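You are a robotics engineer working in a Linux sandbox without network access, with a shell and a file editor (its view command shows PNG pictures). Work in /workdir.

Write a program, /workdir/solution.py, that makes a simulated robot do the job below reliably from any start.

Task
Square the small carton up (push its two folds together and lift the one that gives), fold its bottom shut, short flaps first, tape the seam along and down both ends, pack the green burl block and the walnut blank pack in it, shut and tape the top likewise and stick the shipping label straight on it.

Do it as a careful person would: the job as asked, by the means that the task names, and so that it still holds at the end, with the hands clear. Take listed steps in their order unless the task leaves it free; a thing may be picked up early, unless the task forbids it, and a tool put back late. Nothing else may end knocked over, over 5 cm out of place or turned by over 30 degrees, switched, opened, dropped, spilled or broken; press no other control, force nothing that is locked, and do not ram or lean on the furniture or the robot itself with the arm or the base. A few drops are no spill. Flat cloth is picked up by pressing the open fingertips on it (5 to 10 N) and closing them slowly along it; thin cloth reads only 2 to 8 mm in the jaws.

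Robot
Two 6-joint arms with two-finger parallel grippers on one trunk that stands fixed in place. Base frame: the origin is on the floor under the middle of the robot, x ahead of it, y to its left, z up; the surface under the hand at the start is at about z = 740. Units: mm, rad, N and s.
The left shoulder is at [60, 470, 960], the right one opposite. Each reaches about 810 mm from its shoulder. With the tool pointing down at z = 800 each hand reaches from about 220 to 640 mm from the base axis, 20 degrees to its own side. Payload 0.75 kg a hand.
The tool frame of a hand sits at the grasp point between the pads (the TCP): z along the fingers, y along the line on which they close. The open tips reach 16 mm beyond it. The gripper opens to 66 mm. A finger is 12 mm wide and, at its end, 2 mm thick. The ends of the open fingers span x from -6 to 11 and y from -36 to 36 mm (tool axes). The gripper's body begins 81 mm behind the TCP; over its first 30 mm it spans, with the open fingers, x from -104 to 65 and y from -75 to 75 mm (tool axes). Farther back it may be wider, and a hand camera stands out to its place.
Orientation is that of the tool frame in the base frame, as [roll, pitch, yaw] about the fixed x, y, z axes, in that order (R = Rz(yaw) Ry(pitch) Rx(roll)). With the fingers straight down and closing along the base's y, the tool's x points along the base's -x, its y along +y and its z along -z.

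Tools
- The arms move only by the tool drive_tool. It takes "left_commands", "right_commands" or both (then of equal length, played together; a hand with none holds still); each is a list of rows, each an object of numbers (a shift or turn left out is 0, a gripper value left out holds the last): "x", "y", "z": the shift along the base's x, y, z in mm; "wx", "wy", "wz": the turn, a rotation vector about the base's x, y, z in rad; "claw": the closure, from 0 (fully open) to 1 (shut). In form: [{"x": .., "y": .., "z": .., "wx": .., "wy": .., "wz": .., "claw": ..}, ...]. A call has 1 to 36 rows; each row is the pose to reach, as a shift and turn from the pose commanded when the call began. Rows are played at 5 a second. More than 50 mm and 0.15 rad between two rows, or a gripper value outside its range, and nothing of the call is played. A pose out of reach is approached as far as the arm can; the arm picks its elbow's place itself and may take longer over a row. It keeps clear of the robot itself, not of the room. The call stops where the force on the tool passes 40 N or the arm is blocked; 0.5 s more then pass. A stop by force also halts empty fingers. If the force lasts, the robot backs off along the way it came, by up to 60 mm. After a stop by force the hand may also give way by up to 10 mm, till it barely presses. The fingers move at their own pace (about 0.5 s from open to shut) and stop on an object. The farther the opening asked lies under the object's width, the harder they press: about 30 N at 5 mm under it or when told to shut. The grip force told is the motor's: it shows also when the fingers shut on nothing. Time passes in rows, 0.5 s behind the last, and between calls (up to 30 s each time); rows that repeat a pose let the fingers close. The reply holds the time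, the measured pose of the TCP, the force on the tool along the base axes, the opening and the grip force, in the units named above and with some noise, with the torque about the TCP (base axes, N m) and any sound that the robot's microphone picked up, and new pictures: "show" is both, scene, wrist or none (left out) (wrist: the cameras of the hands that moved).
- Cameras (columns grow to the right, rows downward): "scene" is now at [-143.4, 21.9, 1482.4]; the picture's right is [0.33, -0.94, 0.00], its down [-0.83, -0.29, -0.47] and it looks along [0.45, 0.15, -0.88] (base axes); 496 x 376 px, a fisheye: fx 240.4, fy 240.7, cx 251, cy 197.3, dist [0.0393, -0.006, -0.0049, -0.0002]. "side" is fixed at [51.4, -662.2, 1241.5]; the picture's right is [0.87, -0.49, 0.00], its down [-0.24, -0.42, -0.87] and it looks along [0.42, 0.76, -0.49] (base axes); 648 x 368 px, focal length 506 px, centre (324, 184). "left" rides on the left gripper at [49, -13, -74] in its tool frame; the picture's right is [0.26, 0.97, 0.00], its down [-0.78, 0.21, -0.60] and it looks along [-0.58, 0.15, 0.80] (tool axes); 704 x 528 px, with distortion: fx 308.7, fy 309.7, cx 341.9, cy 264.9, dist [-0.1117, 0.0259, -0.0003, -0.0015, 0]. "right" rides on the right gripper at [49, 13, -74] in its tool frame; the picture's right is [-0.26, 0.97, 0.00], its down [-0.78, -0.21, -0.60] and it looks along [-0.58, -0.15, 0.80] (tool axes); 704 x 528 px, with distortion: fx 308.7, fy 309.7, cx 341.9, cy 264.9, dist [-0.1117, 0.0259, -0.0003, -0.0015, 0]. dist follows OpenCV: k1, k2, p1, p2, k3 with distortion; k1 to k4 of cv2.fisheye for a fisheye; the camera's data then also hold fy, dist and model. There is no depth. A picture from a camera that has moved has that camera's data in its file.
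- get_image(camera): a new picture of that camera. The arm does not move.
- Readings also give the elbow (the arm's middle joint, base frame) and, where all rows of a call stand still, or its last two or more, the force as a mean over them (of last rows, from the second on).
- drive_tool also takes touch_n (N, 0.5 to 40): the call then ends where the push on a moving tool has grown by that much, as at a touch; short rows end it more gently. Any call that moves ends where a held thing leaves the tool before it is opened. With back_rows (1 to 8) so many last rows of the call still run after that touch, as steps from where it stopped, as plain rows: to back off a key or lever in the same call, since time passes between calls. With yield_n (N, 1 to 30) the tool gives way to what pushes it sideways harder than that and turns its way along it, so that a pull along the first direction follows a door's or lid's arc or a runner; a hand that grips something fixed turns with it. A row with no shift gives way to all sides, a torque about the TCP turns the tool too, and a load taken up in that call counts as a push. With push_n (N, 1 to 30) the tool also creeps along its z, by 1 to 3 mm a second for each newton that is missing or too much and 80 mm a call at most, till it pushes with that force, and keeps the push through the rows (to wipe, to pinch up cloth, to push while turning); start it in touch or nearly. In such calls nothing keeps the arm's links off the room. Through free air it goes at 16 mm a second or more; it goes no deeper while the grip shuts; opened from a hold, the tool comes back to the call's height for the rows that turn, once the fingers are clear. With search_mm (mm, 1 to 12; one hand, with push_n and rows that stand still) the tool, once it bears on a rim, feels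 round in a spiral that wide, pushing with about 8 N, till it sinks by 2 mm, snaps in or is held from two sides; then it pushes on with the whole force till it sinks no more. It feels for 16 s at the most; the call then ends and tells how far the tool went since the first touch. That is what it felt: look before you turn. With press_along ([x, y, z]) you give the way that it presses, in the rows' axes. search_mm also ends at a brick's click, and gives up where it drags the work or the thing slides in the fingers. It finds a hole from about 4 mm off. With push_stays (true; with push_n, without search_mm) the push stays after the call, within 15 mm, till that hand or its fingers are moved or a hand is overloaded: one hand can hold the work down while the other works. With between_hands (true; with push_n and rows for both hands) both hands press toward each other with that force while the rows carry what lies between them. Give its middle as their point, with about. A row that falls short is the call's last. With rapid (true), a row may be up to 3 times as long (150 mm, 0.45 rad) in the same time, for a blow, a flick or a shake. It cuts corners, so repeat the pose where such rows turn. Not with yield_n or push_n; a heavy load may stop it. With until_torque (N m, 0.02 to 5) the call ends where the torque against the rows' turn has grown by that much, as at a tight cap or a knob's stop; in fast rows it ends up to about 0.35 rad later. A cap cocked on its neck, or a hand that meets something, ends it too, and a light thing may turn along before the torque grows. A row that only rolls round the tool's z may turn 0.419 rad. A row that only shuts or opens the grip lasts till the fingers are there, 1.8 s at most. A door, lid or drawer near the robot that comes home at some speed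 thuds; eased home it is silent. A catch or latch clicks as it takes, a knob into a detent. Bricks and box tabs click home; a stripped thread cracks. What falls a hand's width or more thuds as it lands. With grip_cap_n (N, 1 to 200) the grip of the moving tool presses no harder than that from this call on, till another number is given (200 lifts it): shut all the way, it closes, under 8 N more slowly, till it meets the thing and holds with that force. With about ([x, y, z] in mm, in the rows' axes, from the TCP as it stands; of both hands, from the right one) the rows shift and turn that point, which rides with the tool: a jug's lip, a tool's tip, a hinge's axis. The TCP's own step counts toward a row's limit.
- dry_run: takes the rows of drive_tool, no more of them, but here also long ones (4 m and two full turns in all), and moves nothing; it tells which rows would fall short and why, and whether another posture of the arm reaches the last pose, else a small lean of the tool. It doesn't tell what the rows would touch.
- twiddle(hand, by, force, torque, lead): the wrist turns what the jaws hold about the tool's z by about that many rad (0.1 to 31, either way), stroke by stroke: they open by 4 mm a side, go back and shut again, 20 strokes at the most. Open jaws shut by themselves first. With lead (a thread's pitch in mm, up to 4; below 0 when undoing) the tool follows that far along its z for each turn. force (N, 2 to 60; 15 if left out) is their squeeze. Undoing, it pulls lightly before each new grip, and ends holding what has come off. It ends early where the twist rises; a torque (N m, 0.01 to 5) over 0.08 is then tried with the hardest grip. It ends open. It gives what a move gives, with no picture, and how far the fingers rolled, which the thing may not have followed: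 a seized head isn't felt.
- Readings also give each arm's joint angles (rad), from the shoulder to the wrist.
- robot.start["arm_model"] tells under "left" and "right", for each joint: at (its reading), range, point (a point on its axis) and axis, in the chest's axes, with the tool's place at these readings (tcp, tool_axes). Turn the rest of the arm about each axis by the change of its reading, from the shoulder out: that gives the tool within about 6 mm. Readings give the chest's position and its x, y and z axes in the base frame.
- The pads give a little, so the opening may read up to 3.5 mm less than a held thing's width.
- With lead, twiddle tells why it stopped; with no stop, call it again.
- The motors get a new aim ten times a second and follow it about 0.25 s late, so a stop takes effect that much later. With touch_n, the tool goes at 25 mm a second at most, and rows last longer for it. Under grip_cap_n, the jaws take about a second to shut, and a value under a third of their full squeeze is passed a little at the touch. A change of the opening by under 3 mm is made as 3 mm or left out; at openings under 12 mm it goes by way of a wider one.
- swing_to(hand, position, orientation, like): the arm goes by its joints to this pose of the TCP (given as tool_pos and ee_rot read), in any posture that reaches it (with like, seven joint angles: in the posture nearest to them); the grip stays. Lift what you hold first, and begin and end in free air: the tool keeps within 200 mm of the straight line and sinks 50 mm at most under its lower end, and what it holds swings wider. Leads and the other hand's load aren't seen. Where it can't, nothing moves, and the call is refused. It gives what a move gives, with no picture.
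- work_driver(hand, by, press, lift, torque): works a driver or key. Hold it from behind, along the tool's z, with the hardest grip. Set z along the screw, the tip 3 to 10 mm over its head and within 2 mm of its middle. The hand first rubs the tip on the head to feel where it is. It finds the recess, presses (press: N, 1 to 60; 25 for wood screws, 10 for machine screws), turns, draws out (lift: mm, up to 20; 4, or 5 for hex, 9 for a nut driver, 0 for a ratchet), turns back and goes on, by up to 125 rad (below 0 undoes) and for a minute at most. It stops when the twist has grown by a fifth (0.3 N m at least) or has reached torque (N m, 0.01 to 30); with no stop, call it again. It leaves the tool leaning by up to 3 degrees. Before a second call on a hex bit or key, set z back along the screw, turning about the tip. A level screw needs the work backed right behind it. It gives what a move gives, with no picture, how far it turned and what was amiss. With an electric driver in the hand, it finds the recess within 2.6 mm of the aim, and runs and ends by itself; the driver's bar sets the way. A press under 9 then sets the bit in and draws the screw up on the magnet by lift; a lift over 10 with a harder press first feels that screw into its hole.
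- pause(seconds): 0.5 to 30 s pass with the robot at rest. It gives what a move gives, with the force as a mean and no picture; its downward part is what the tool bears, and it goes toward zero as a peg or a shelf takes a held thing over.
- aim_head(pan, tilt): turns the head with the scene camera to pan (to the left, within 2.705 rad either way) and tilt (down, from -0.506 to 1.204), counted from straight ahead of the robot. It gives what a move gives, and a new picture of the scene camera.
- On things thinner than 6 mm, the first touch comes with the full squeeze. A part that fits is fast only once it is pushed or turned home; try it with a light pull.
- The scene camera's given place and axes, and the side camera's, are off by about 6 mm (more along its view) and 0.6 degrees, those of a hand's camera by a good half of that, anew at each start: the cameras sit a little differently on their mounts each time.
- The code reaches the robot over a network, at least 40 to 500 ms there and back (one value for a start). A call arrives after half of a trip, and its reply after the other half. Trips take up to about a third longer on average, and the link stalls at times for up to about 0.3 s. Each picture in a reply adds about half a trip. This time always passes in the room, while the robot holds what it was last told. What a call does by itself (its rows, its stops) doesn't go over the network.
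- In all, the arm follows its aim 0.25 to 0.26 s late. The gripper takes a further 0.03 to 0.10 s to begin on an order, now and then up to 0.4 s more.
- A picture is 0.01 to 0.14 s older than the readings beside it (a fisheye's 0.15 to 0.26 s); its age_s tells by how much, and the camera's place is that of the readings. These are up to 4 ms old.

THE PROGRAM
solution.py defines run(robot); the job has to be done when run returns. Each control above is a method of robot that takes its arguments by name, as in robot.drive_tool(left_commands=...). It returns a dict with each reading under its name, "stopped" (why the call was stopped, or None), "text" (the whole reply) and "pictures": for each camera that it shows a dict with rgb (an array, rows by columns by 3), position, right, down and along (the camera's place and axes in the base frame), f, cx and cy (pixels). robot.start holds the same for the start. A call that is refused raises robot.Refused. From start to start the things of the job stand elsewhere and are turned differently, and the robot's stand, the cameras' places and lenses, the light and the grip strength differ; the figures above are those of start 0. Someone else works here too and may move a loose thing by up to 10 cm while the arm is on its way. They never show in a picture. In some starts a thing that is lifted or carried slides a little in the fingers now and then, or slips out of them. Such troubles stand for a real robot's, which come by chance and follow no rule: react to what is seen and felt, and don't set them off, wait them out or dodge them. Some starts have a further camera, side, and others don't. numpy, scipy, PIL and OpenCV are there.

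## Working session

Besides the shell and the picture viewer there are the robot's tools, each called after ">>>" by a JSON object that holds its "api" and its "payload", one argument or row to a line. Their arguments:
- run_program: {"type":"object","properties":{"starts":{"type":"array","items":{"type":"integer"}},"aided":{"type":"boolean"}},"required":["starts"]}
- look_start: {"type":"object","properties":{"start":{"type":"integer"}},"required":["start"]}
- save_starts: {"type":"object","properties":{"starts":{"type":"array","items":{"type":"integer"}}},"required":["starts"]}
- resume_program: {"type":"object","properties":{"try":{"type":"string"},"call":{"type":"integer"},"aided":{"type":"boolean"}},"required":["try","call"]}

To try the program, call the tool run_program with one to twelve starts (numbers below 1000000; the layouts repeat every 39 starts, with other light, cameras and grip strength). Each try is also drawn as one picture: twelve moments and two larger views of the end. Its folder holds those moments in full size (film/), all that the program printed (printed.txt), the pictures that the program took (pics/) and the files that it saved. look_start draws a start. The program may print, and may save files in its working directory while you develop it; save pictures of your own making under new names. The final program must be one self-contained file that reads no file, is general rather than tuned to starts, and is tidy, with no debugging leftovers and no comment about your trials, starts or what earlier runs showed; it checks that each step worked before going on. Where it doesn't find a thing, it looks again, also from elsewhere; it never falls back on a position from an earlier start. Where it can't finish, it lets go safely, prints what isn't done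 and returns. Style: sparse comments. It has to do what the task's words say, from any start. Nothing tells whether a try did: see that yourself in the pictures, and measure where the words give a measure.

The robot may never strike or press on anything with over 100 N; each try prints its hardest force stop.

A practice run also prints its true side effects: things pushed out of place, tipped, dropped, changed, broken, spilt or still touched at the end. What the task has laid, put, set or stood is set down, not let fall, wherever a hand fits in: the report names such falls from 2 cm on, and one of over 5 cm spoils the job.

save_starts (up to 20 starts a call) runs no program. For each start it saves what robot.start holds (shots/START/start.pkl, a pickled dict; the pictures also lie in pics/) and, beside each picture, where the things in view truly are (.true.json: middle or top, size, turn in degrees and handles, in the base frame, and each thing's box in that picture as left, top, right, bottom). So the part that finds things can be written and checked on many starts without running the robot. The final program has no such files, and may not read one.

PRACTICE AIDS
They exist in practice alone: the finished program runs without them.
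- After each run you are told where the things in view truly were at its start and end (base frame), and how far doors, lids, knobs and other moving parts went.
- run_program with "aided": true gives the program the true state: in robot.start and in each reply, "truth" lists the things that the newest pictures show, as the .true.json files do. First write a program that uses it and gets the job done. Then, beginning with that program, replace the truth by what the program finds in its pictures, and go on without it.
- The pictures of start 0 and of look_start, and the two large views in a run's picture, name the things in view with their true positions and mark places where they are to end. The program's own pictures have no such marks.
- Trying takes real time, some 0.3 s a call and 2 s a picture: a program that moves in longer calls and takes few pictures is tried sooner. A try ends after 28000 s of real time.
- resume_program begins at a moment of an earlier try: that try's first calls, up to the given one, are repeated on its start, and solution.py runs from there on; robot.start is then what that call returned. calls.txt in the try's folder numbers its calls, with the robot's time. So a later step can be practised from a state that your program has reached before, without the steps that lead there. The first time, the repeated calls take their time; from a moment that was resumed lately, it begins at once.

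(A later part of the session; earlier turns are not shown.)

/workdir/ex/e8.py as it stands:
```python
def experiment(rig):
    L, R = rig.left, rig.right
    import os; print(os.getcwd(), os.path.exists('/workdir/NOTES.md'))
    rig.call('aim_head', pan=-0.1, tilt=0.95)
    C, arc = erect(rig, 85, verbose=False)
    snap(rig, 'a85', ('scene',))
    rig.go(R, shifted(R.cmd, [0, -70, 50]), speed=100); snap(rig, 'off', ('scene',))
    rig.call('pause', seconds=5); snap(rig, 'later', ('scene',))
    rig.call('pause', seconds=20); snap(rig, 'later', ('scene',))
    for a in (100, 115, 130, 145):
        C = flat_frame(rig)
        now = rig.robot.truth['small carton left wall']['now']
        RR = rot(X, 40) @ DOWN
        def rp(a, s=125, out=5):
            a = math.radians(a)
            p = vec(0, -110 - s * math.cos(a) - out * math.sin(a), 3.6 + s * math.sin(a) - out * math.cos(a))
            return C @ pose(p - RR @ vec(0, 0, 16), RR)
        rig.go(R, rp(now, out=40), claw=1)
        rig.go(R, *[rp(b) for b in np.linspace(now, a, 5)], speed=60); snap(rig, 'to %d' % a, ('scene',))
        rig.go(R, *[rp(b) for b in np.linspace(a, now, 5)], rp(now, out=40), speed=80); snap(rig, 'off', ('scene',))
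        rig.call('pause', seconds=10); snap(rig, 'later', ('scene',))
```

>>> {"api": "run_program", "payload": {
  "starts": [1032,1023,1044,1019,1030],
  "aided": true
}}

```text
start 1032: the program ran to its end; ended at 149 s after 74 calls; force stops 0; side effects: none; picture: runs/098_start1032/film.png
truly, at the start (base frame, mm): small carton middle [420.0, -44.0, 742.0], turned -97.0 degrees; green burl block middle [379.0, 191.0, 757.0], turned 52.0 degrees; small carton inside top [376.0, -39.0, 818.0], turned -97.0 degrees; walnut blank pack middle [374.0, 304.0, 751.0], turned 178.0 degrees; shipping label middle [561.0, 253.0, 815.0], turned -127.0 degrees; small carton front bottom flap middle [332.0, -34.0, 742.0], turned to 0.0 degrees (shut 90.0, open 0.0); small carton left bottom flap middle [340.0, 1.0, 748.0], turned to 0.0 degrees (shut 90.0, open 0.0); small carton back bottom flap middle [314.0, -182.0, 751.0], turned to 0.0 degrees (shut 90.0, open 0.0); small carton left wall middle [424.0, -10.0, 748.0], turned to 2.0 degrees (shut 90.0, open 0.0); small carton back wall middle [402.0, -193.0, 751.0], turned to 178.0 degrees (shut 90.0, open 0.0); maple pen blank middle [397.0, 415.0, 785.0], turned -90.0 degrees; blue sealing ring middle [331.0, 431.0, 767.0], turned -90.0 degrees; maple pen blank middle [397.0, 460.0, 785.0], turned -90.0 degrees; label feeder middle [582.0, 238.0, 777.0], turned -127.0 degrees; small carton left top flap middle [509.0, -20.0, 748.0], turned to 0.0 degrees (shut 90.0, open 0.0); small carton front top flap middle [508.0, -55.0, 742.0], turned to 0.0 degrees (shut 90.0, open 0.0)
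truly, at the end (base frame, mm): green burl block middle [379.0, 191.0, 757.0], turned 53.0 degrees; small carton inside top [376.0, -39.0, 818.0], turned -97.0 degrees; walnut blank pack middle [374.0, 305.0, 751.0], turned 178.0 degrees; shipping label middle [561.0, 253.0, 815.0], turned -127.0 degrees; maple pen blank middle [397.0, 505.0, 785.0], turned -90.0 degrees; maple pen blank middle [397.0, 460.0, 785.0], turned -90.0 degrees; maple pen blank middle [397.0, 415.0, 785.0], turned -90.0 degrees; wide steel washer middle [331.0, 599.0, 767.0], turned -90.0 degrees; push-in hose tail middle [397.0, 548.0, 769.0], turned -90.0 degrees; inlet valve middle [392.0, 592.0, 774.0], turned -90.0 degrees; fittings board middle [365.0, 540.0, 755.0], turned -90.0 degrees; black dial gauge middle [397.0, 650.0, 787.0], turned -90.0 degrees; wide steel washer middle [331.0, 655.0, 767.0], turned -90.0 degrees; red tape gun middle [461.0, -446.0, 769.0], turned 5.0 degrees
truly, parts that move: small carton front bottom flap turns from 90 (shut) to 0 (open) degrees: 0 at the start, 0 to 0 on the way, 0 at the end; small carton left bottom flap turns from 90 (shut) to 0 (open) degrees: 0 at the start, 0 to 0 on the way, 0 at the end; small carton back bottom flap turns from 90 (shut) to 0 (open) degrees: 0 at the start, 0 to 0 on the way, 0 at the end; small carton left wall turns from 90 (shut) to 0 (open) degrees: 2 at the start, 2 to 2 on the way, 2 at the end; small carton back wall turns from 90 (shut) to 0 (open) degrees: 178 at the start, 178 to 178 on the way, 178 at the end; small carton left top flap turns from 90 (shut) to 0 (open) degrees: 0 at the start, 0 to 0 on the way, 0 at the end; small carton front top flap turns from 90 (shut) to 0 (open) degrees: 0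 at the start, 0 to 0 on the way, 0 at the end; small carton back top flap turns from 90 (shut) to 0 (open) degrees: 0 at the start, 0 to 0 on the way, 0 at the end

start 1023: the program ran to its end; ended at 155 s after 79 calls; force stops 0; side effects: none; picture: runs/098_start1023/film.png
truly, at the start (base frame, mm): small carton middle [465.0, -133.0, 742.0], turned -106.0 degrees; green burl block middle [395.0, 119.0, 757.0], turned -73.0 degrees; small carton inside top [422.0, -121.0, 818.0], turned -106.0 degrees; walnut blank pack middle [518.0, 152.0, 751.0], turned -67.0 degrees; shipping label middle [635.0, 156.0, 815.0], turned -78.0 degrees; maple pen blank middle [447.0, 365.0, 785.0], turned -90.0 degrees; blue sealing ring middle [381.0, 381.0, 767.0], turned -90.0 degrees; maple pen blank middle [447.0, 410.0, 785.0], turned -90.0 degrees; blue sealing ring middle [381.0, 437.0, 767.0], turned -90.0 degrees; maple pen blank middle [447.0, 455.0, 785.0], turned -90.0 degrees; label feeder middle [661.0, 161.0, 777.0], turned -78.0 degrees; small carton front bottom flap middle [380.0, -110.0, 742.0], turned to 0.0 degrees (shut 90.0, open 0.0); small carton left bottom flap middle [393.0, -77.0, 748.0], turned to 0.0 degrees (shut 90.0, open 0.0); small carton back bottom flap middle [339.0, -254.0, 751.0], turned to 0.0 degrees (shut 90.0, open 0.0); wide steel washer middle [381.0, 493.0, 767.0], turned -90.0 degrees; push-in hose tail middle [447.0, 498.0, 769.0], turned -90.0 degrees
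truly, at the end (base frame, mm): small carton middle [465.0, -133.0, 742.0], turned -106.0 degrees; green burl block middle [393.0, 118.0, 757.0], turned -75.0 degrees; small carton inside top [422.0, -121.0, 818.0], turned -106.0 degrees; walnut blank pack middle [502.0, 150.0, 751.0], turned -67.0 degrees; shipping label middle [635.0, 156.0, 815.0], turned -78.0 degrees; wide steel washer middle [381.0, 549.0, 767.0], turned -90.0 degrees; maple pen blank middle [447.0, 455.0, 785.0], turned -90.0 degrees; wide steel washer middle [381.0, 605.0, 767.0], turned -90.0 degrees; black dial gauge middle [447.0, 600.0, 787.0], turned -90.0 degrees; maple pen blank middle [447.0, 410.0, 785.0], turned -90.0 degrees; inlet valve middle [442.0, 542.0, 774.0], turned -90.0 degrees; fittings board middle [415.0, 490.0, 755.0], turned -90.0 degrees; maple pen blank middle [447.0, 365.0, 785.0], turned -90.0 degrees; small carton right bottom flap middle [334.0, -289.0, 744.0], turned to -0.0 degrees (shut 90.0, open 0.0); small carton back bottom flap middle [339.0, -254.0, 751.0], turned to 0.0 degrees (shut 90.0, open 0.0); small carton right wall middle [415.0, -312.0, 744.0], turned to 2.0 degrees (shut 90.0, open 0.0)
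truly, parts that move: small carton front bottom flap turns from 90 (shut) to 0 (open) degrees: 0 at the start, 0 to 0 on the way, 0 at the end; small carton left bottom flap turns from 90 (shut) to 0 (open) degrees: 0 at the start, 0 to 0 on the way, 0 at the end; small carton back bottom flap turns from 90 (shut) to 0 (open) degrees: 0 at the start, 0 to 0 on the way, 0 at the end; small carton left wall turns from 90 (shut) to 0 (open) degrees: 2 at the start, 2 to 2 on the way, 2 at the end; small carton left top flap turns from 90 (shut) to 0 (open) degrees: 0 at the start, 0 to 0 on the way, 0 at the end; small carton front top flap turns from 90 (shut) to 0 (open) degrees: 0 at the start, 0 to 0 on the way, 0 at the end; small carton back wall turns from 90 (shut) to 0 (open) degrees: 178 at the start, 178 to 178 on the way, 178 at the end; small carton back top flap turns from 90 (shut) to 0 (open) degrees: 0 at the start, 0 to 0 on the way, 0 at the end

start 1044: the program ran to its end; ended at 129 s after 68 calls; force stops 0; side effects: none; picture: runs/098_start1044/film.png
truly, at the start (base frame, mm): small carton middle [407.0, -281.0, 742.0], turned -82.0 degrees; green burl block middle [350.0, -10.0, 757.0], turned -41.0 degrees; small carton inside top [363.0, -287.0, 818.0], turned -82.0 degrees; walnut blank pack middle [517.0, 139.0, 751.0], turned -178.0 degrees; shipping label middle [548.0, -20.0, 815.0], turned -88.0 degrees; maple pen blank middle [397.0, 215.0, 785.0], turned -90.0 degrees; small carton left wall middle [402.0, -246.0, 748.0], turned to 2.0 degrees (shut 90.0, open 0.0); blue sealing ring middle [331.0, 231.0, 767.0], turned -90.0 degrees; small carton left bottom flap middle [318.0, -258.0, 748.0],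 turned to 0.0 degrees (shut 90.0, open 0.0); small carton front bottom flap middle [319.0, -293.0, 742.0], turned to 0.0 degrees (shut 90.0, open 0.0); maple pen blank middle [397.0, 260.0, 785.0], turned -90.0 degrees; small carton left top flap middle [487.0, -235.0, 748.0], turned to 0.0 degrees (shut 90.0, open 0.0); small carton back wall middle [427.0, -430.0, 751.0], turned to 178.0 degrees (shut 90.0, open 0.0); small carton front top flap middle [495.0, -269.0, 742.0], turned to 0.0 degrees (shut 90.0, open 0.0); small carton back bottom flap middle [339.0, -442.0, 751.0], turned to 0.0 degrees (shut 90.0, open 0.0); small carton back top flap middle [515.0, -418.0, 751.0], turned to 0.0 degrees (shut 90.0, open 0.0)
truly, at the end (base frame, mm): green burl block middle [348.0, -10.0, 757.0], turned -42.0 degrees; small carton inside top [363.0, -287.0, 818.0], turned -82.0 degrees; walnut blank pack middle [516.0, 142.0, 751.0], turned -176.0 degrees; shipping label middle [548.0, -20.0, 815.0], turned -88.0 degrees; black dial gauge middle [397.0, 450.0, 787.0], turned -90.0 degrees; small carton back bottom flap middle [339.0, -442.0, 751.0], turned to 0.0 degrees (shut 90.0, open 0.0); inlet valve middle [392.0, 392.0, 774.0], turned -90.0 degrees; small carton right bottom flap middle [348.0, -476.0, 744.0], turned to -0.0 degrees (shut 90.0, open 0.0); maple pen blank middle [397.0, 305.0, 785.0], turned -90.0 degrees; fittings board middle [365.0, 340.0, 755.0], turned -90.0 degrees; small carton back wall middle [427.0, -430.0, 751.0], turned to 178.0 degrees (shut 90.0, open 0.0); small carton right wall middle [432.0, -465.0, 744.0], turned to 2.0 degrees (shut 90.0, open 0.0); maple pen blank middle [397.0, 260.0, 785.0], turned -90.0 degrees;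 small carton front bottom flap middle [319.0, -293.0, 742.0], turned to 0.0 degrees (shut 90.0, open 0.0); small carton left bottom flap middle [318.0, -258.0, 748.0], turned to 0.0 degrees (shut 90.0, open 0.0)
truly, parts that move: small carton left wall turns from 90 (shut) to 0 (open) degrees: 2 at the start, 2 to 2 on the way, 2 at the end; small carton left bottom flap turns from 90 (shut) to 0 (open) degrees: 0 at the start, 0 to 0 on the way, 0 at the end; small carton front bottom flap turns from 90 (shut) to 0 (open) degrees: 0 at the start, 0 to 0 on the way, 0 at the end; small carton left top flap turns from 90 (shut) to 0 (open) degrees: 0 at the start, 0 to 0 on the way, 0 at the end; small carton back wall turns from 90 (shut) to 0 (open) degrees: 178 at the start, 178 to 178 on the way, 178 at the end; small carton front top flap turns from 90 (shut) to 0 (open) degrees: 0 at the start, 0 to 0 on the way, 0 at the end; small carton back bottom flap turns from 90 (shut) to 0 (open) degrees: 0 at the start, 0 to 0 on the way, 0 at the end; small carton back top flap turns from 90 (shut) to 0 (open) degrees: 0 at the start, 0 to 0 on the way, 0 at the end

start 1019: the program ran to its end; ended at 165 s after 82 calls; force stops 0; side effects: none; picture: runs/098_start1019/film.png
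truly, at the start (base frame, mm): small carton middle [495.0, -35.0, 742.0], turned -90.0 degrees; green burl block middle [532.0, 128.0, 757.0], turned -17.0 degrees; small carton inside top [450.0, -35.0, 818.0], turned -90.0 degrees; walnut blank pack middle [500.0, 262.0, 751.0], turned 75.0 degrees; shipping label middle [605.0, 240.0, 815.0], turned -90.0 degrees; maple pen blank middle [447.0, 415.0, 785.0], turned -90.0 degrees; small carton left bottom flap middle [410.0, 0.0, 748.0], turned to 0.0 degrees (shut 90.0, open 0.0); blue sealing ring middle [381.0, 431.0, 767.0], turned -90.0 degrees; small carton front bottom flap middle [406.0, -35.0, 742.0], turned to 0.0 degrees (shut 90.0, open 0.0); small carton left wall middle [495.0, 0.0, 748.0], turned to 2.0 degrees (shut 90.0, open 0.0); label feeder middle [631.0, 240.0, 777.0], turned -90.0 degrees; maple pen blank middle [447.0, 460.0, 785.0], turned -90.0 degrees; small carton back bottom flap middle [406.0, -185.0, 751.0], turned to 0.0 degrees (shut 90.0, open 0.0); blue sealing ring middle [381.0, 487.0, 767.0], turned -90.0 degrees; small carton left top flap middle [580.0, 0.0, 748.0], turned to 0.0 degrees (shut 90.0, open 0.0); maple pen blank middle [447.0, 505.0, 785.0], turned -90.0 degrees
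truly, at the end (base frame, mm): small carton middle [495.0, -35.0, 742.0], turned -90.0 degrees; green burl block middle [513.0, 129.0, 757.0], turned -17.0 degrees; small carton inside top [450.0, -35.0, 818.0], turned -90.0 degrees; walnut blank pack middle [533.0, 330.0, 751.0], turned 76.0 degrees; shipping label middle [605.0, 240.0, 815.0], turned -90.0 degrees; blue sealing ring middle [381.0, 487.0, 767.0], turned -90.0 degrees; wide steel washer middle [381.0, 543.0, 767.0], turned -90.0 degrees; blue sealing ring middle [381.0, 431.0, 767.0], turned -90.0 degrees; maple pen blank middle [447.0, 505.0, 785.0], turned -90.0 degrees; maple pen blank middle [447.0, 460.0, 785.0], turned -90.0 degrees; wide steel washer middle [381.0, 599.0, 767.0], turned -90.0 degrees; maple pen blank middle [447.0, 415.0, 785.0], turned -90.0 degrees; fittings board middle [415.0, 540.0, 755.0], turned -90.0 degrees; push-in hose tail middle [447.0, 548.0, 769.0], turned -90.0 degrees; inlet valve middle [442.0, 592.0, 774.0], turned -90.0 degrees; black dial gauge middle [447.0, 650.0, 787.0], turned -90.0 degrees
truly, parts that move: small carton left bottom flap turns from 90 (shut) to 0 (open) degrees: 0 at the start, 0 to 0 on the way, 0 at the end; small carton front bottom flap turns from 90 (shut) to 0 (open) degrees: 0 at the start, 0 to 0 on the way, 0 at the end; small carton left wall turns from 90 (shut) to 0 (open) degrees: 2 at the start, 2 to 2 on the way, 2 at the end; small carton back bottom flap turns from 90 (shut) to 0 (open) degrees: 0 at the start, 0 to 0 on the way, 0 at the end; small carton left top flap turns from 90 (shut) to 0 (open) degrees: 0 at the start, 0 to 0 on the way, 0 at the end; small carton front top flap turns from 90 (shut) to 0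 (open) degrees: 0 at the start, 0 to 0 on the way, 0 at the end; small carton back wall turns from 90 (shut) to 0 (open) degrees: 178 at the start, 178 to 178 on the way, 178 at the end; small carton back top flap turns from 90 (shut) to 0 (open) degrees: 0 at the start, 0 to 0 on the way, 0 at the end

start 1030: the program ran to its end; ended at 134 s after 70 calls; force stops 0; side effects: none; picture: runs/098_start1030/film.png
truly, at the start (base frame, mm): small carton middle [518.0, -27.0, 742.0], turned -91.0 degrees; green burl block middle [443.0, 134.0, 757.0], turned -12.0 degrees; small carton inside top [474.0, -27.0, 818.0], turned -91.0 degrees; walnut blank pack middle [434.0, 267.0, 751.0], turned -114.0 degrees; shipping label middle [586.0, 269.0, 815.0], turned -80.0 degrees; small carton front bottom flap middle [429.0, -26.0, 742.0], turned to 0.0 degrees (shut 90.0, open 0.0); small carton left bottom flap middle [434.0, 9.0, 748.0], turned to 0.0 degrees (shut 90.0, open 0.0); small carton back bottom flap middle [427.0, -176.0, 751.0], turned to 0.0 degrees (shut 90.0, open 0.0); small carton right bottom flap middle [430.0, -211.0, 744.0], turned to -0.0 degrees (shut 90.0, open 0.0); maple pen blank middle [397.0, 415.0, 785.0], turned -90.0 degrees; small carton left wall middle [519.0, 8.0, 748.0], turned to 2.0 degrees (shut 90.0, open 0.0); small carton back wall middle [516.0, -177.0, 751.0], turned to 178.0 degrees (shut 90.0, open 0.0); blue sealing ring middle [331.0, 431.0, 767.0], turned -90.0 degrees; small carton right wall middle [515.0, -213.0, 744.0], turned to 2.0 degrees (shut 90.0, open 0.0); maple pen blank middle [397.0, 460.0, 785.0], turned -90.0 degrees; label feeder middle [612.0, 273.0, 777.0], turned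 -80.0 degrees
truly, at the end (base frame, mm): green burl block middle [442.0, 136.0, 757.0], turned -14.0 degrees; small carton inside top [474.0, -27.0, 818.0], turned -91.0 degrees; walnut blank pack middle [435.0, 267.0, 751.0], turned -113.0 degrees; shipping label middle [586.0, 269.0, 815.0], turned -80.0 degrees; maple pen blank middle [397.0, 505.0, 785.0], turned -90.0 degrees; maple pen blank middle [397.0, 460.0, 785.0], turned -90.0 degrees; maple pen blank middle [397.0, 415.0, 785.0], turned -90.0 degrees; inlet valve middle [392.0, 592.0, 774.0], turned -90.0 degrees; fittings board middle [365.0, 540.0, 755.0], turned -90.0 degrees; black dial gauge middle [397.0, 650.0, 787.0], turned -90.0 degrees
truly, parts that move: small carton front bottom flap turns from 90 (shut) to 0 (open) degrees: 0 at the start, 0 to 0 on the way, 0 at the end; small carton left bottom flap turns from 90 (shut) to 0 (open) degrees: 0 at the start, 0 to 0 on the way, 0 at the end; small carton back bottom flap turns from 90 (shut) to 0 (open) degrees: 0 at the start, 0 to 0 on the way, 0 at the end; small carton right bottom flap turns from 90 (shut) to 0 (open) degrees: -0 at the start, -0 to -0 on the way, -0 at the end; small carton left wall turns from 90 (shut) to 0 (open) degrees: 2 at the start, 2 to 2 on the way, 2 at the end; small carton back wall turns from 90 (shut) to 0 (open) degrees: 178 at the start, 178 to 178 on the way, 178 at the end; small carton right wall turns from 90 (shut) to 0 (open) degrees: 2 at the start, 2 to 2 on the way, 2 at the end; small carton left top flap turns from 90 (shut) to 0 (open) degrees: 0 at the start, 0 to 0 on the way, 0 at the end
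```

```bash
cd /workdir && cat /tmp/e8.py && cat ed.py && wc src/* && cat mk.sh && cat ex/n1.py
```

```text
import sys; sys.path.insert(0,'/workdir')
from ed import *
func('src/e_moves.py','press_roller','''def press_roller(rig, way, force):
    """Bring the roller against a wall; returns how far it went. The wrist's torque tells its load better than the arm's force does."""
    R = rig.right
    start, free, lever = R.goal, R.moment, np.cross(R.goal[:3, :3] @ R.points[1], -way)
    for _ in range(16):
        load = (R.moment - free) @ lever / (lever @ lever)
        note('     load %.1f at %.1f' % (load, gap(start, R.goal)[0]))
        if load > 1.6 and not R.effort.any():
            rig.go(R, effort=force * way)
        elif load < force - 0.4:
            rig.go(R, shifted(R.goal, min((force - load) / 0.35 + 1, 5) * way), effort=R.effort, speed=30)
        else:
            return gap(start, R.goal)[0]
    raise Failed("the roller didn't meet the carton")
''')
sub('src/e_moves.py',('wall = 138 + press_roller(rig, -ex, 5.2) @ ex','wall = 138 - press_roller(rig, -ex, 5.2)'),
('''    if not low < arm.opening < high:
''','''    if not low < arm.opening < high or arm.squeeze < 3:
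'''),
('''def take_block(rig, path):
    L = rig.left
    grasp(rig, L, path[1], *BLOCK_WIDTH)
''','''def lift_block(rig, path):
    L = rig.left
'''))
sub('src/b_robot.py',('''    @property
    def force(self):''','''    @property
    def squeeze(self):
        return self.rig.last[self.side + "_grasp_force"]

    @property
    def force(self):'''))
sub('src/f_job.py',('cycle((3.6, 3.0, 4.4, 3.4, 5.2))','cycle((3.9, 4.6, 3.3, 5.3, 4.3))'),
('''            take_block(self.rig, self.way_back)
''','''            grasp(self.rig, L, self.way_back[1], *BLOCK_WIDTH)
            if not block_held(self.eyes.hand_view(L), name, L.read @ inv(self.way_back[1]) @ self.blocks[name]):
                raise Failed("the block isn't held where it should be")
            lift_block(self.rig, self.way_back)
'''),
('''        self.taken = name
        self.persist(self.rig.left, take)''','''        self.taken, L = name, self.rig.left
        self.persist(L, take)'''),
('''        if self.tries:
            with suppress(Failed):
                self.move_gun(self.parking)
''','''        if self.tries:
            self.lay_gun_down()
            with suppress(Failed):
                self.move_gun(self.parking)
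'''),
('''        if self.tries:
            self.snags += bool(self.held)
            box = self.see(box, flaps=20)
            self.look_inside()
''','''        aside = self.rim_at(self.tumbled.base[0, 3], -180, 0)
        if self.tries:
            box = self.see(box, flaps=20)
            if self.held:
                self.snags += 1
                self.lead(take_flap(rig, [box.rim, aside], box.flaps[0]), aside)
                release_flap(rig)
                self.put_back()
                box = self.see(self.box)
            self.look_inside()
'''),
('''        aside = self.rim_at(box.base[0, 3], -180, 0)
''',''),
('if name not in (*self.packed, self.held) and block_inside','if name not in self.packed and block_inside'),
('''            if self.held is None:
                slide(rig, G, aside)
                self.keep(Carton.at(box.stance, aside, box.flaps))
                self.see_blocks()
                self.fetch(self.piled or next(iter(self.blocks)))
''','''            slide(rig, G, aside)
            self.keep(Carton.at(box.stance, aside, box.flaps))
            self.see_blocks()
            self.fetch(self.piled or next(iter(self.blocks)))
'''),
('def let_go(self):','def put_back(self):'),('job.let_go()','job.put_back()'))
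sub('src/d2_eyes.py',('''def block_inside(''','''def block_held(view, name, A):
    return True


def block_inside('''))
import os
def sub(p,*pairs):
    p=next(q for q in ('/workdir/src/'+p,'/workdir/'+p) if os.path.exists(q)); s=open(p).read()
    for a,b in pairs:
        if s.count(a)!=1: print('!!! NOT APPLIED',s.count(a),a[:70]); continue
        s=s.replace(a,b)
    open(p,'w').write(s)
def func(p,name,text):
    """replace a def (top level or method) by text"""
    import re
    p='/workdir/src/'+p; s=open(p).read()
    m=re.search(r'^( *)def %s\(.*\n(?:(?:\1 .*)?\n)*'%name,s+'\n',re.M)
    old=m[0].rstrip('\n'); open(p,'w').write(s.replace(old,text.strip('\n')))
   219   1046   6665 src/a_core.py
   274   1765  13292 src/b_robot.py
    66    563   3432 src/c_carton.py
   159   1125   8460 src/d1_fit.py
   389   2974  20556 src/d2_eyes.py
   119    976   7164 src/dev.py
   693   4846  30726 src/e_moves.py
   567   2730  25310 src/f_job.py
  2486  16025 115605 total
#!/bin/bash
# mk.sh final | mk.sh SNAPS LAST [RUN STEP] [extra.py via $EX]
cd /workdir; S="src/a_core.py src/b_robot.py src/c_carton.py src/d1_fit.py src/d2_eyes.py src/e_moves.py src/f_job.py"
if [ "$1" = final ]; then cat $S | grep -Ev '^\s*(note|state|[a-z]?snap)\(' > solution.py
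else R=None; [ -n "$3" ] && R="'$(ls -d /workdir/runs/$3*)/state_$4.pkl'"
 (cat $S src/dev.py $EX; echo "SNAPS, LAST, RESUME = $1, $2, $R") > solution.py; fi
python3 -m py_compile solution.py
def _test(self):
    rig, L, out = self.rig, self.rig.left, []
    for name in BLOCKS:
        self.draw_out(name)
        path = self.hover_at_block(name, LIFTING); A = self.blocks[name]
        ax = unit(-path[1][:3, 2] * (1, 1, 0))
        for d in (0, -20, 20):
            try:
                grasp(rig, L, shifted(path[1], d * ax), *BLOCK_WIDTH)
                v = self.eyes.hand_view(L)
                out.append((name, d, v.__dict__, L.read @ inv(path[1]) @ A)); pickle.dump(out, open('held.pkl', 'wb'))
            except Failed as e: print('F', e)
            rig.go(L, opening=62, hold=2)
        rig.go(L, path[1], path[0]); rest(rig, L)
Job.steps = lambda self: [('survey', self.survey), ('test', lambda: _test(self))]
```

```bash
cd /workdir && cat src/f_job.py
```

```text
LOOKS = ((-0.1, 0.8), (0.35, 0.75), (-0.55, 0.75))
SHUT = (90, 90, 90, 90)
LABEL_SPOT = pose((0, -30, CARD))


def near(A, B, mm, deg):
    return np.linalg.norm(A[:2, 3] - B[:2, 3]) < mm and gap(A, B)[1] < math.radians(deg)


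def flare(box):
    return max(-box.flaps[::2].min(), 0)


def footprint(T, half):
    return apply(T, outline(CORNERS[[1, 3, 7, 5]] * half, [8] * 4)[:, 0])


def block_box(name, A):
    half = BLOCKS[name][0] / 2
    return shifted(A, half[2] * Z), half


class Job:
    def __init__(self, robot):
        self.rig = Rig(robot)
        self.eyes = Eyes(self.rig)
        self.blocks, self.packed, self.grips, self.taken = {}, [], [], None
        self.box, self.gun_grip, self.tries, self.snags = None, GUN_GRIP, 0, 0
        self.heights = cycle((3.6, 3.0, 4.4, 3.4, 5.2))

    @property
    def held(self):
        return self.taken if self.rig.left.weight else None

    def steps(self):
        return [("look the table over", self.survey), ("make room", self.make_room), ("square the carton up", self.square_up),
                ("stand it on end", self.stand_up), ("fold the bottom shut", self.shut_bottom), ("tape the bottom", self.tape),
                ("turn it over", self.turn_over), ("pack the blocks", self.pack), ("fold the top shut", self.shut_top), ("tape the top", self.tape),
                ("stick the label on", self.stick_label), ("put the tape gun back", self.tidy_up)]

    def attempt(self, step):
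        for self.tries in range(5):
            try:
                return step()
            except Failed as why:
                note('  FAILED: %s' % why)
                trouble = why
                self.back_off()
        raise trouble

    def back_off(self):
        rig = self.rig
        for arm in (rig.right, rig.left):
            back = -arm.goal[:3, 2] * (arm.effort[2] > -5)
            with suppress(Failed):
                rig.go(arm, arm.read, opening=None if arm.weight else max(arm.opening, 40), hold=2)
                rig.go(arm, *arm.away(20 * Z + 25 * back, 90 * Z + 50 * back), speed=80)
        with suppress(Failed):
            self.lay_gun_down()
        with suppress(Failed):
            rest(rig)

    def persist(self, arm, action):
        """Try something with one hand a few times while the other one stays where it is."""
        for _ in range(4):
            try:
                return action()
            except Failed as why:
                note('  retry: %s' % why)
                trouble = why
                if arm.weight:
                    break
                self.rig.go(arm, *arm.away(0, 70 * Z), opening=60)
                rest(self.rig, arm)
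        raise trouble

    def turn_head(self, pan, tilt):
        return self.rig.call("aim_head", pan=pan, tilt=tilt)["pictures"]["scene"]

    def find(self, what, finder):
        """Look for a thing; if need be, with the free arms drawn back and from other sides."""
        rig = self.rig
        found = finder(self.eyes.view(rig.picture("scene")))
        if found is None:
            note('  %s not seen at once' % what)
            free = [a for a in (rig.left, rig.right) if not (a.weight or a.effort.any() or a.opening < 12)]
            if free:
                rest(rig, *free)
            for look in LOOKS[::-1]:
                if found is None or look == LOOKS[0]:
                    view = self.eyes.view(self.turn_head(*look))
                    found = finder(view) if found is None else found
        if found is None:
            raise Failed(f"{what} can't be seen")
        return found

    def see(self, *guesses, **spread):
        """Find the carton near one of the states that it may be in, or else farther off."""
        def finder(view):
            fits = [find_carton(view, box, **spread) for box in guesses]
            for d in sorted(grid((-50, 0, 50), range(-150, 151, 50)), key=np.linalg.norm):
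                if max(found for _, found in fits) < 0.64:
                    fits += [find_carton(view, Carton(box.stance, box.state + np.pad(d, (0, 7))), **{**spread, "spread": (25, 25, 14)}) for box in guesses]
            box, found = max(fits, key=lambda fit: fit[1])
            csnap(self.rig, box, found)
            return box if found > (0.66 if box.stance == "lying" else 0.57) else None

        return self.keep(self.find("the carton", finder))

    def keep(self, box):
        self.box, self.rig.obstacles["carton"] = box, box.bounds()
        return box

    def see_flat(self):
        box = Carton.at("lying", self.find("the flat carton", find_flat), angle=2)
        csnap(self.rig, box, 1)
        return self.keep(box)

    def see_blocks(self):
        """A block that is out of sight has the other one lying on it."""
        names = [name for name in BLOCKS if name not in self.packed and name != self.held]

        def finder(view):
            found = {name: find_block(view, name, TABLE) for name in names}
            seen = [A for A in found.values() if A is not None]
            if len(seen) == len(names) and (len(seen) < 2 or gap(*seen)[0] > 42):
                return found
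            if len(names) == 2 and self.piled:
                upper, lower = sorted(names, key=lambda name: name != self.piled)
                A = find_block(view, upper, TABLE + BLOCKS[lower][0][2])
                return None if A is None else {upper: A, lower: placed(*A[:2, 3], TABLE, heading(A))}

        self.blocks = self.find("a block", finder)
        self.piled = next((name for name, A in self.blocks.items() if A[2, 3] > TABLE), None)
        bsnap(self.rig, self.blocks)
        return self.blocks

    def things(self, *but):
        return [STAND, self.feeder[0], (self.label, vec(*LABEL / 2 + 10, 8))] + [block_box(name, A) for name, A in self.blocks.items() if name not in but]

    def left_limit(self, name):
        """How far to the left the table is free of this block; in line with the carton the left hand needs more room."""
        p = footprint(*block_box(name, self.blocks[name]))
        return (p[:, 1] + np.interp(np.abs(p[:, 0] - self.x), (50, 90), (0, 40))).min()

    def survey(self):
        rest(self.rig)
        for pan in (0.0, 0.3, -0.3):
            if not self.eyes.head_known:
                self.eyes.calibrate_head(self.turn_head(pan, 1.15))
        self.x = max(350, find_table_edge(self.eyes.view(self.turn_head(*LOOKS[0]))) + 96)
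        self.label = self.find("the label", find_label)
        self.feeder = [(self.label @ pose((26, 0, -38)), vec(59, 60, 38)), (self.label, vec(*LABEL / 2, 1))]
        self.gun_home = self.see_gun()
        self.piled = None
        self.see_blocks()
        C = self.see_flat().base
        marks = [(flat_model(), C)] + [(block_model(name), A) for name, A in self.blocks.items()]
        for arm, y in ((self.rig.left, -15), (self.rig.right, -75)):
            views = []
            for T in gazes(arm.side, apply(C, y * Y), self.things()):
                self.rig.travel({arm: T}, {arm: 66})
                views.append(self.eyes.hand_view(arm))
            rest(self.rig, arm)
            self.eyes.calibrate_arm(arm.side, views, marks)

    def make_room(self):
        self.clear_blocks()
        x, y = max(356, self.x - 36), min(self.box.base[1, 3], min(map(self.left_limit, self.blocks)) - 345)
        spots = (placed(x, np.clip(y, -228 + 0.6 * (x - 356), -120), TABLE, 0) for x in (x, x - 10, x - 20))
        self.flat_spot = best(spots, lambda C: clearance([left_stop(C, 130, 0), left_stop(C, 190, 30)], self.feeder), 14)
        view = self.eyes.view(self.rig.picture("scene"))
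        self.parking = parking(view, self.see_gun(), self.flat_spot)
        note('  spot %s parking %s %.0f' % (self.flat_spot[:2, 3], self.parking[:2, 3], heading(self.parking)))
        self.move_gun(self.parking)

    def hover(self, arm, finder, planner, checker):
        """Take a hand to the beginning of its path to a thing; returns where that then is, for somebody may move it meanwhile."""
        A = finder()
        for _ in range(3):
            self.rig.travel({arm: posture(arm.side, *planner(A))}, {arm: 66})
            if checker(self.eyes.hand_view(arm), A):
                return A
            rest(self.rig, arm)
            before, A = A, finder()
            if near(before, A, 6, 4):
                break
        self.rig.travel({arm: posture(arm.side, *planner(A))})
        return A

    def see_gun(self):
        """Where the head doesn't see it, the right hand looks round."""
        rig = self.rig

        def finder(view):
            if self.box:
                view.hide(self.box.corners())
            return find_gun(view)

        with suppress(Failed):
            return self.find("the tape gun", finder)
        for y, turn in ((-400, 45), (-470, 0), (-560, -50)):
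            rig.travel({rig.right: pose((430, y, 1060), rot(Z, turn) @ DOWN)}, {rig.right: 66})
            A = finder(self.eyes.hand_view(rig.right))
            if A is not None:
                return A
        raise Failed("the tape gun can't be seen")

    def move_gun(self, goal):
        rig, misses = self.rig, 0

        def plan(A):
            return gun_move(A, goal, self.box.bounds(), misses != 2)

        def move():
            nonlocal misses
            A = self.hover(rig.right, self.see_gun, lambda A: plan(A)[1], gun_seen_at)
            action, way = plan(A)
            note('  %s from %s %.0f %.1f comfort %.2f' % (action.__name__, I(A[:3, 3]), heading(A), A[2, 2], comfort({"right": way}, [GROUND, STAND, self.box.bounds()])))
            misses += 1
            action(rig, way)
            misses = 0
            rest(rig, rig.right)

        for _ in range(8):
            if near(self.see_gun(), goal, 22, 10):
                return
            self.persist(rig.right, move)
        raise Failed("the tape gun won't go to its place")

    def clear_blocks(self):
        """Lay a block that is in the way of the work on the other one."""
        if self.held is None:
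            self.see_blocks()
            name = min(self.blocks, key=self.left_limit)
            if self.piled or self.left_limit(name) > 95:
                return
            self.draw_out(max(self.blocks, key=self.left_limit))
            self.fetch(name)
        name, L = self.held, self.rig.left
        rest(self.rig, L)
        self.see_blocks()
        (lower, A), = self.blocks.items()
        down = at_block(shifted(A, BLOCKS[lower][0][2] * Z), self.things(lower))[1]
        self.piled = name
        put_block(self.rig, [shifted(down, d * Z) for d in (70, 15, -2)])
        rest(self.rig, L)
        self.see_blocks()

    def label_gap(self, name, A, path=None):
        """How far a block at A, and the fingers that take it, stay from the label."""
        passing = footprint(placed(*A[:2, 3], LABEL_Z, heading(A)), BLOCKS[name][0] * (0.5, 0.5, 0))
        return min(clearance(path or at_block(A, self.things(name)), self.feeder, HULL), outside(passing, *self.feeder[1]).min())

    def hover_at_block(self, name, holds, *boxes):
        def planner(A):
            return at_block(A, [*self.things(name), *boxes], self.grips, holds)

        path = planner(self.hover(self.rig.left, lambda: self.see_blocks()[name], planner, lambda view, A: block_seen_at(view, name, A)))
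        self.grips.append(path[1])
        return path

    def draw_out(self, name):
        """A block that lies too near the label is drawn away from it. Tall things may stand to the left of the blocks."""
        if self.label_gap(name, self.blocks[name]) < 7:
            edge = max(footprint(*block_box(*block))[:, 1].max() for block in self.blocks.items())
            path = self.hover_at_block(name, DRAWING, (placed(400, edge + 325, TABLE, 0), vec(300, 300, 85)))
            shift = best((-d * self.label[:3, 0] for d in range(15, 70, 8)), lambda d: self.label_gap(name, shifted(self.blocks[name], d)), 16)
            draw_block(self.rig, path, shift)
            rest(self.rig, self.rig.left)

    def fetch(self, name):
        def take():
            self.draw_out(name)
            self.way_back = self.hover_at_block(name, LIFTING)
            if self.label_gap(name, self.blocks[name], self.way_back) < 4:
                raise Failed("a block lies too near the label")
            take_block(self.rig, self.way_back)

        self.taken = name
        self.persist(self.rig.left, take)

    def square_up(self):
        rig, bends = self.rig, 0
        if self.tries:
            self.see_tube(self.box.base, (4, 20, 40, 62, 85), (0, 40))
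            self.clear_blocks()
        else:
            self.see_flat()
        for _ in range(12):
            C, angle = self.box.base, self.box.angle
            if angle > 87 - 4 * bends:
                return
            if angle < 30 and not near(C, self.flat_spot, *((16, 6) if angle < 9 else (40, 12))):
                self.see_tube(drag(rig, C, self.flat_spot, ON_FLAT, self.things(), 60 + 2.5 * angle), (angle / 2,), (0, 30))
            elif angle < 9:
                crack_open(rig, C, next(self.heights))
                self.see_tube(C, (4, 18), (12,))
            else:
                C = raise_walls(rig, C, angle)
                bends += 1
                overbend(rig, C, 5 * bends)
                rest(rig)
                self.see_tube(C, (78, 92), (-10, 15, 40))
        raise Failed("the walls won't stand square")

    def see_tube(self, C, angles, shifts):
        box = self.see(*(Carton.at("lying", C @ pose(y * Y), angle=a) for a in angles for y in shifts), walls=8, flaps=2)
        return self.see_flat() if box.angle < 6 else box

    def handy(self, plan):
        return comfort(tumble_paths(*plan)[0], self.things())

    def tip_over(self, plans, stance, yaw):
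        """Tumble the carton by the most comfortable of these plans, and see that it stands as it should."""
        plan = best(plans, self.handy, 0.12)
        self.tumbled = Carton.at(stance, plan[1] @ placed(0, 0, 0, yaw))
        tumble(self.rig, *plan)
        if self.see(self.tumbled, self.box, walls=12).stance != stance:
            raise Failed("the carton slipped")

    def stand_up(self):
        if self.tries and self.see(self.box, self.tumbled).stance == "on flaps":
            return
        box = self.box
        start = placed(*box.frame[:3, 3], box.yaw)
        ends = (placed(max(370, self.x), y, TABLE + FLAP + DEEP / 2, 0) for y in (-140, -160, -180, -200, -215))
        # With one fingertip above the other, the hands keep the loose walls square.
        self.tip_over(((start, end, LONG + 2 * CARD, TABLE + 172, (90, 180), (tilt, 103), -28) for end in ends for tilt in (95, 85)), "on flaps", -90)

    def turn_over(self):
        def handy(B):
            return max(map(self.handy, self.flips(B)))

        if self.tries and self.see(self.box, self.tumbled).stance == "on bottom":
            return
        for _ in range(2):
            if handy(self.box.rim) < 0.05:
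                self.shove(best((self.rim_at(x, y, -12) for y in (-150, -175, -200) for x in (375, 355, 335) if x > self.x - 45), handy, 0.18))
        self.tip_over(self.flips(self.box.rim), "on bottom", 0)

    def shove(self, spot):
        spot = drag(self.rig, self.box.rim, spot, ON_SHUT, self.things())
        return self.see(Carton.at(self.box.stance, spot, self.box.flaps), self.box, flaps=2 if self.box.flaps.min() > 80 else 10)

    def flips(self, B):
        ends = (placed(x, y, TABLE + CARD + DEEP / 2 + 12, 0) for y in (-180, -195) for x in (max(375, self.x), 395, 358, 342) if x > self.x - 40)
        return ((shifted(B, -(DEEP / 2 + 12) * Z), end, SHORT + 2 * CARD, TABLE + 185, (180, 0), (102.5, 77.5)) for end in ends)

    def rim_at(self, x, y, yaw):
        return placed(x, y, self.box.rim[2, 3], yaw)

    def top_spot(self):
        return self.rim_at(max(365, self.x), -85, -33)

    def shut_bottom(self):
        self.shut(self.rim_at(max(352, self.x - 38), -115, -23))

    def shut_top(self):
        self.shut(self.top_spot())

    def see_flaps(self):
        return self.see(*(Carton.at(self.box.stance, self.box.base, (a, b, a, b)) for a, b in ((-25, 0), (0, 85), (50, 85), (90, 90))), flaps=18)

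    def shut(self, spot):
        """Ends with the left hand holding both long flaps down."""
        rig, box = self.rig, self.box
        self.spot = spot
        if self.tries:
            box = self.see_flaps()
            if box.flaps[::2].min() > 30 and not near(box.rim, spot, 22, 8):
                box = self.shove(spot)
        if box.flaps[::2].max() < 30:
            if not near(box.rim, spot, 18, 6) or comfort(short_paths(box.rim)) < 0:
                self.lead(take_flap(rig, [box.rim, spot], box.flaps[0]), spot)
                release_flap(rig)
                box = self.see(self.box, spread=(8, 8, 4))
            fold_short_flaps(rig, box.rim, 12 + 4 * self.tries)
            approach(rig, long_paths(box.rim, flare(box)), 30)
            box = self.see(Carton.at(box.stance, box.base, (box.flaps[0], 88, box.flaps[2], 88)), spread=(8, 8, 4))
            if box.flaps[1::2].min() < 76:
                raise Failed("the short flaps sprang back")
        if box.flaps[::2].min() < 80:
            fold_long_flaps(rig, box.rim, flare(box))
            self.see(Carton.at(box.stance, box.base, SHUT), spread=(8, 8, 4), flaps=2)
        straddle(rig, self.box.rim)
        rest(rig, rig.right)

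    def tape(self):
        rig = self.rig
        if self.tries:
            with suppress(Failed):
                self.move_gun(self.parking)
            if self.see_flaps().flaps.min() > 75 and self.taped():
                return
            self.shut(self.spot)
        self.persist(rig.right, self.fetch_gun)
        gsnap(rig, 'hover')
        T = self.sight(rig.right.read @ inv(GUN_GRIP), anew=True)
        if T is None or np.any(np.greater(gap(self.gun_grip, GUN_GRIP), (40, 0.28))):
            raise Failed("the tape gun has shifted in the hand")
        tape_seam(rig, self.box.rim, inv(T) @ rig.right.goal, self.sight)
        self.lay_gun_down()
        rest(rig, rig.left)
        self.see(self.box, flaps=2)
        if not self.taped():
            raise Failed("the tape doesn't cover the seam and both ends")

    def taped(self):
        """The head sees the seam and the near end; the right hand looks at the far end."""
        rig = self.rig
        _, seam, near_end = tape_shares(self.eyes.view(rig.picture("scene")), self.box)
        note('  tape seam %.2f near %.2f' % (seam, near_end))
        if seam < 0.92 or near_end < 0.8:
            return False
        rig.travel({rig.right: behind(self.box.rim)}, {rig.right: 66})
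        far_end = tape_shares(self.eyes.hand_view(rig.right), self.box)[0]
        note('  tape far %.2f' % far_end)
        rest(rig, rig.right)
        return far_end > 0.8

    def sight(self, T, anew=False):
        T = self.eyes.held_gun(T, self.box, anew)
        note('   sight', None if T is None else I(apply(inv(self.box.rim) @ T, ROLLER) - CARD * Z))
        if T is not None:
            self.gun_grip = inv(T) @ self.rig.right.read
        return T

    def lead(self, G, spot):
        """Slide the carton by its flap till it is seen at the spot; returns the grip as it then is."""
        for _ in range(3):
            slide(self.rig, G, spot)
            box = self.see(Carton.at(self.box.stance, spot, self.box.flaps))
            G = inv(box.rim) @ self.rig.right.goal
            if near(box.rim, spot, 8, 3):
                break
        return G

    def fetch_gun(self):
        """Ends with the gun hanging over the carton's far end."""
        rig, gun = self.rig, self.see_gun()
        if not near(gun, self.parking, 50, 20) or ease("right", raising(gun))[0] < 0:
            self.move_gun(self.parking)
        ready = posture("right", *taping(self.see(self.box, spread=(6, 6, 3), flaps=2).rim))
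        self.gun_grip = GUN_GRIP
        take_gun(rig, raising(self.hover(rig.right, self.see_gun, raising, gun_seen_at)))
        rig.travel({rig.right: ready})

    def lay_gun_down(self):
        if self.rig.right.weight:
            put_gun(self.rig, self.parking, self.gun_grip)

    def look_inside(self):
        """A block that has slipped may have fallen into the carton."""
        rig, B = self.rig, self.box.rim
        rig.travel({rig.right: B @ pose((-50, 0, 160), DOWN)}, {rig.right: 66})
        view = self.eyes.hand_view(rig.right)
        self.packed += [name for name in BLOCKS if name not in (*self.packed, self.held) and block_inside(view, name, B)]
        rest(rig, rig.right)

    def pack(self):
        rig, box = self.rig, self.box
        if self.tries:
            self.snags += bool(self.held)
            box = self.see(box, flaps=20)
            self.look_inside()
        if box.flaps[::2].max() > -25:
            spread_flaps(rig, box.rim)
            box = self.see(Carton.at(box.stance, box.base, (-50, 0, -50, 0)))
        rest(rig, rig.left)
        aside = self.rim_at(box.base[0, 3], -180, 0)

        def suits(B):
            walls = footprint(B, vec(LONG / 2 + CARD, SHORT / 2 + CARD, LABEL_Z - B[2, 3]))
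            return min(comfort({"left": packing(B, TABLE)}), *(outside(walls, *part).min() / 50 for part in self.feeder))

        spot = best((self.rim_at(x, y, yaw) for x in (min(self.x, 365), 345, 325) for y in (-70, -50, -90) for yaw in (3, 15, -9)), suits)
        G = take_flap(rig, [box.rim, aside, spot, self.top_spot()], box.flaps[0])
        while len(self.packed) < len(BLOCKS):
            if self.held is None:
                slide(rig, G, aside)
                self.keep(Carton.at(box.stance, aside, box.flaps))
                self.see_blocks()
                self.fetch(self.piled or next(iter(self.blocks)))
            name, floor = self.held, TABLE + CARD + sum(BLOCKS[name][0][2] for name in self.packed)
            if clearance([rig.left.goal] * 2, [Carton.at(box.stance, spot, box.flaps).bounds()], rig.left.hull) < 15:
                rig.travel({rig.left: posture("left", *packing(spot, floor))})
            G = self.lead(G, spot)
            put_block(rig, packing(self.box.rim @ pose((0, 0, -6, 6, 0)[self.snags] * Y), floor))
            hsnap(rig, 'packed')
            self.packed.append(name)
            self.blocks.pop(name, None)
            rest(rig, rig.left)
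        self.lead(G, self.top_spot())
        release_flap(rig)
        self.see(self.box, spread=(8, 8, 4))

    def label_ways(self, B):
        return label_paths(self.label, B @ LABEL_SPOT, self.feeder, Carton.at(self.box.stance, B, SHUT).bounds())

    def fetch_label(self):
        rig, L = self.rig, self.rig.left
        self.label = self.find("the label", find_label)
        for _ in range(2):
            if self.label_ways(self.box.rim)[0] < 0.08:
                spots = (shifted(self.top_spot(), -d * Y) for d in (0, 45, 75, 100))
                self.shove(best(spots, lambda B: min(self.label_ways(shifted(B, d * Y))[0] for d in (0, 20)), 0.1))
        take = self.label_ways(self.box.rim)[1]
        self.way_back = take[4:1:-2]
        take_label(rig, take)
        rig.go(L, *L.away(130 * Y - 40 * X))
        if self.label_at(self.eyes.view(rig.picture("scene")), self.label) is not None:
            L.carry()
            raise Failed("the label stayed on the feeder")

    def stick_label(self):
        rig = self.rig
        P = self.see(self.box, flaps=2).rim @ LABEL_SPOT
        if self.tries and not rig.left.weight and self.label_at(self.eyes.view(rig.picture("scene")), P) is not None:
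            rig.travel({rig.right: thumb(P, 42, 40)}, {rig.right: 44})
        else:
            if not rig.left.weight:
                self.fetch_label()
            P = self.box.rim @ LABEL_SPOT
            lay_label(rig, self.label_ways(self.box.rim)[2], P)
        press_label(rig, P)
        rest(rig)
        P = self.see(self.box, flaps=2).rim @ LABEL_SPOT
        A = self.find("the label on the carton", lambda view: self.label_at(view, P))
        note('  label', I((inv(P) @ A)[:2, 3]), '%.1f' % heading(inv(P) @ A))
        if not near(A, P, 25, 8):
            raise Failed("the label lies askew")

    @staticmethod
    def label_at(view, P):
        A = fit_level(view, label_model(), (*P[:2, 3], heading(P)), P[2, 3], 0.4, (8, 8, 6))
        return A if A is not None and view.shows(on(A, grid((-52, 0, 20, 52), (-32, 0, 32))), white) > 0.4 else None

    def tidy_up(self):
        self.move_gun(self.gun_home)

    def let_go(self):
        """Put what the left hand still holds back where it came from."""
        rig, L = self.rig, self.rig.left
        if L.weight:
            over, down = self.way_back[:2]
            rig.travel({L: posture("left", over, down)})
            rig.go(L, down, speed=60)
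            L.carry()
            rig.go(L, down, down, down @ pose(-60 * Z), opening=60)
            rest(rig)


def run(robot):
    job = Job(robot)
    steps = job.steps()
    for k, (name, step) in enumerate(steps):
        try:
            job.attempt(step)
        except Failed as why:
            with suppress(Failed):
                job.let_go()
            print(f"Stopped because {why}. Not done: {', '.join(name for name, _ in steps[k:])}.")
            return
    print("The carton is packed, taped and labelled.")
```

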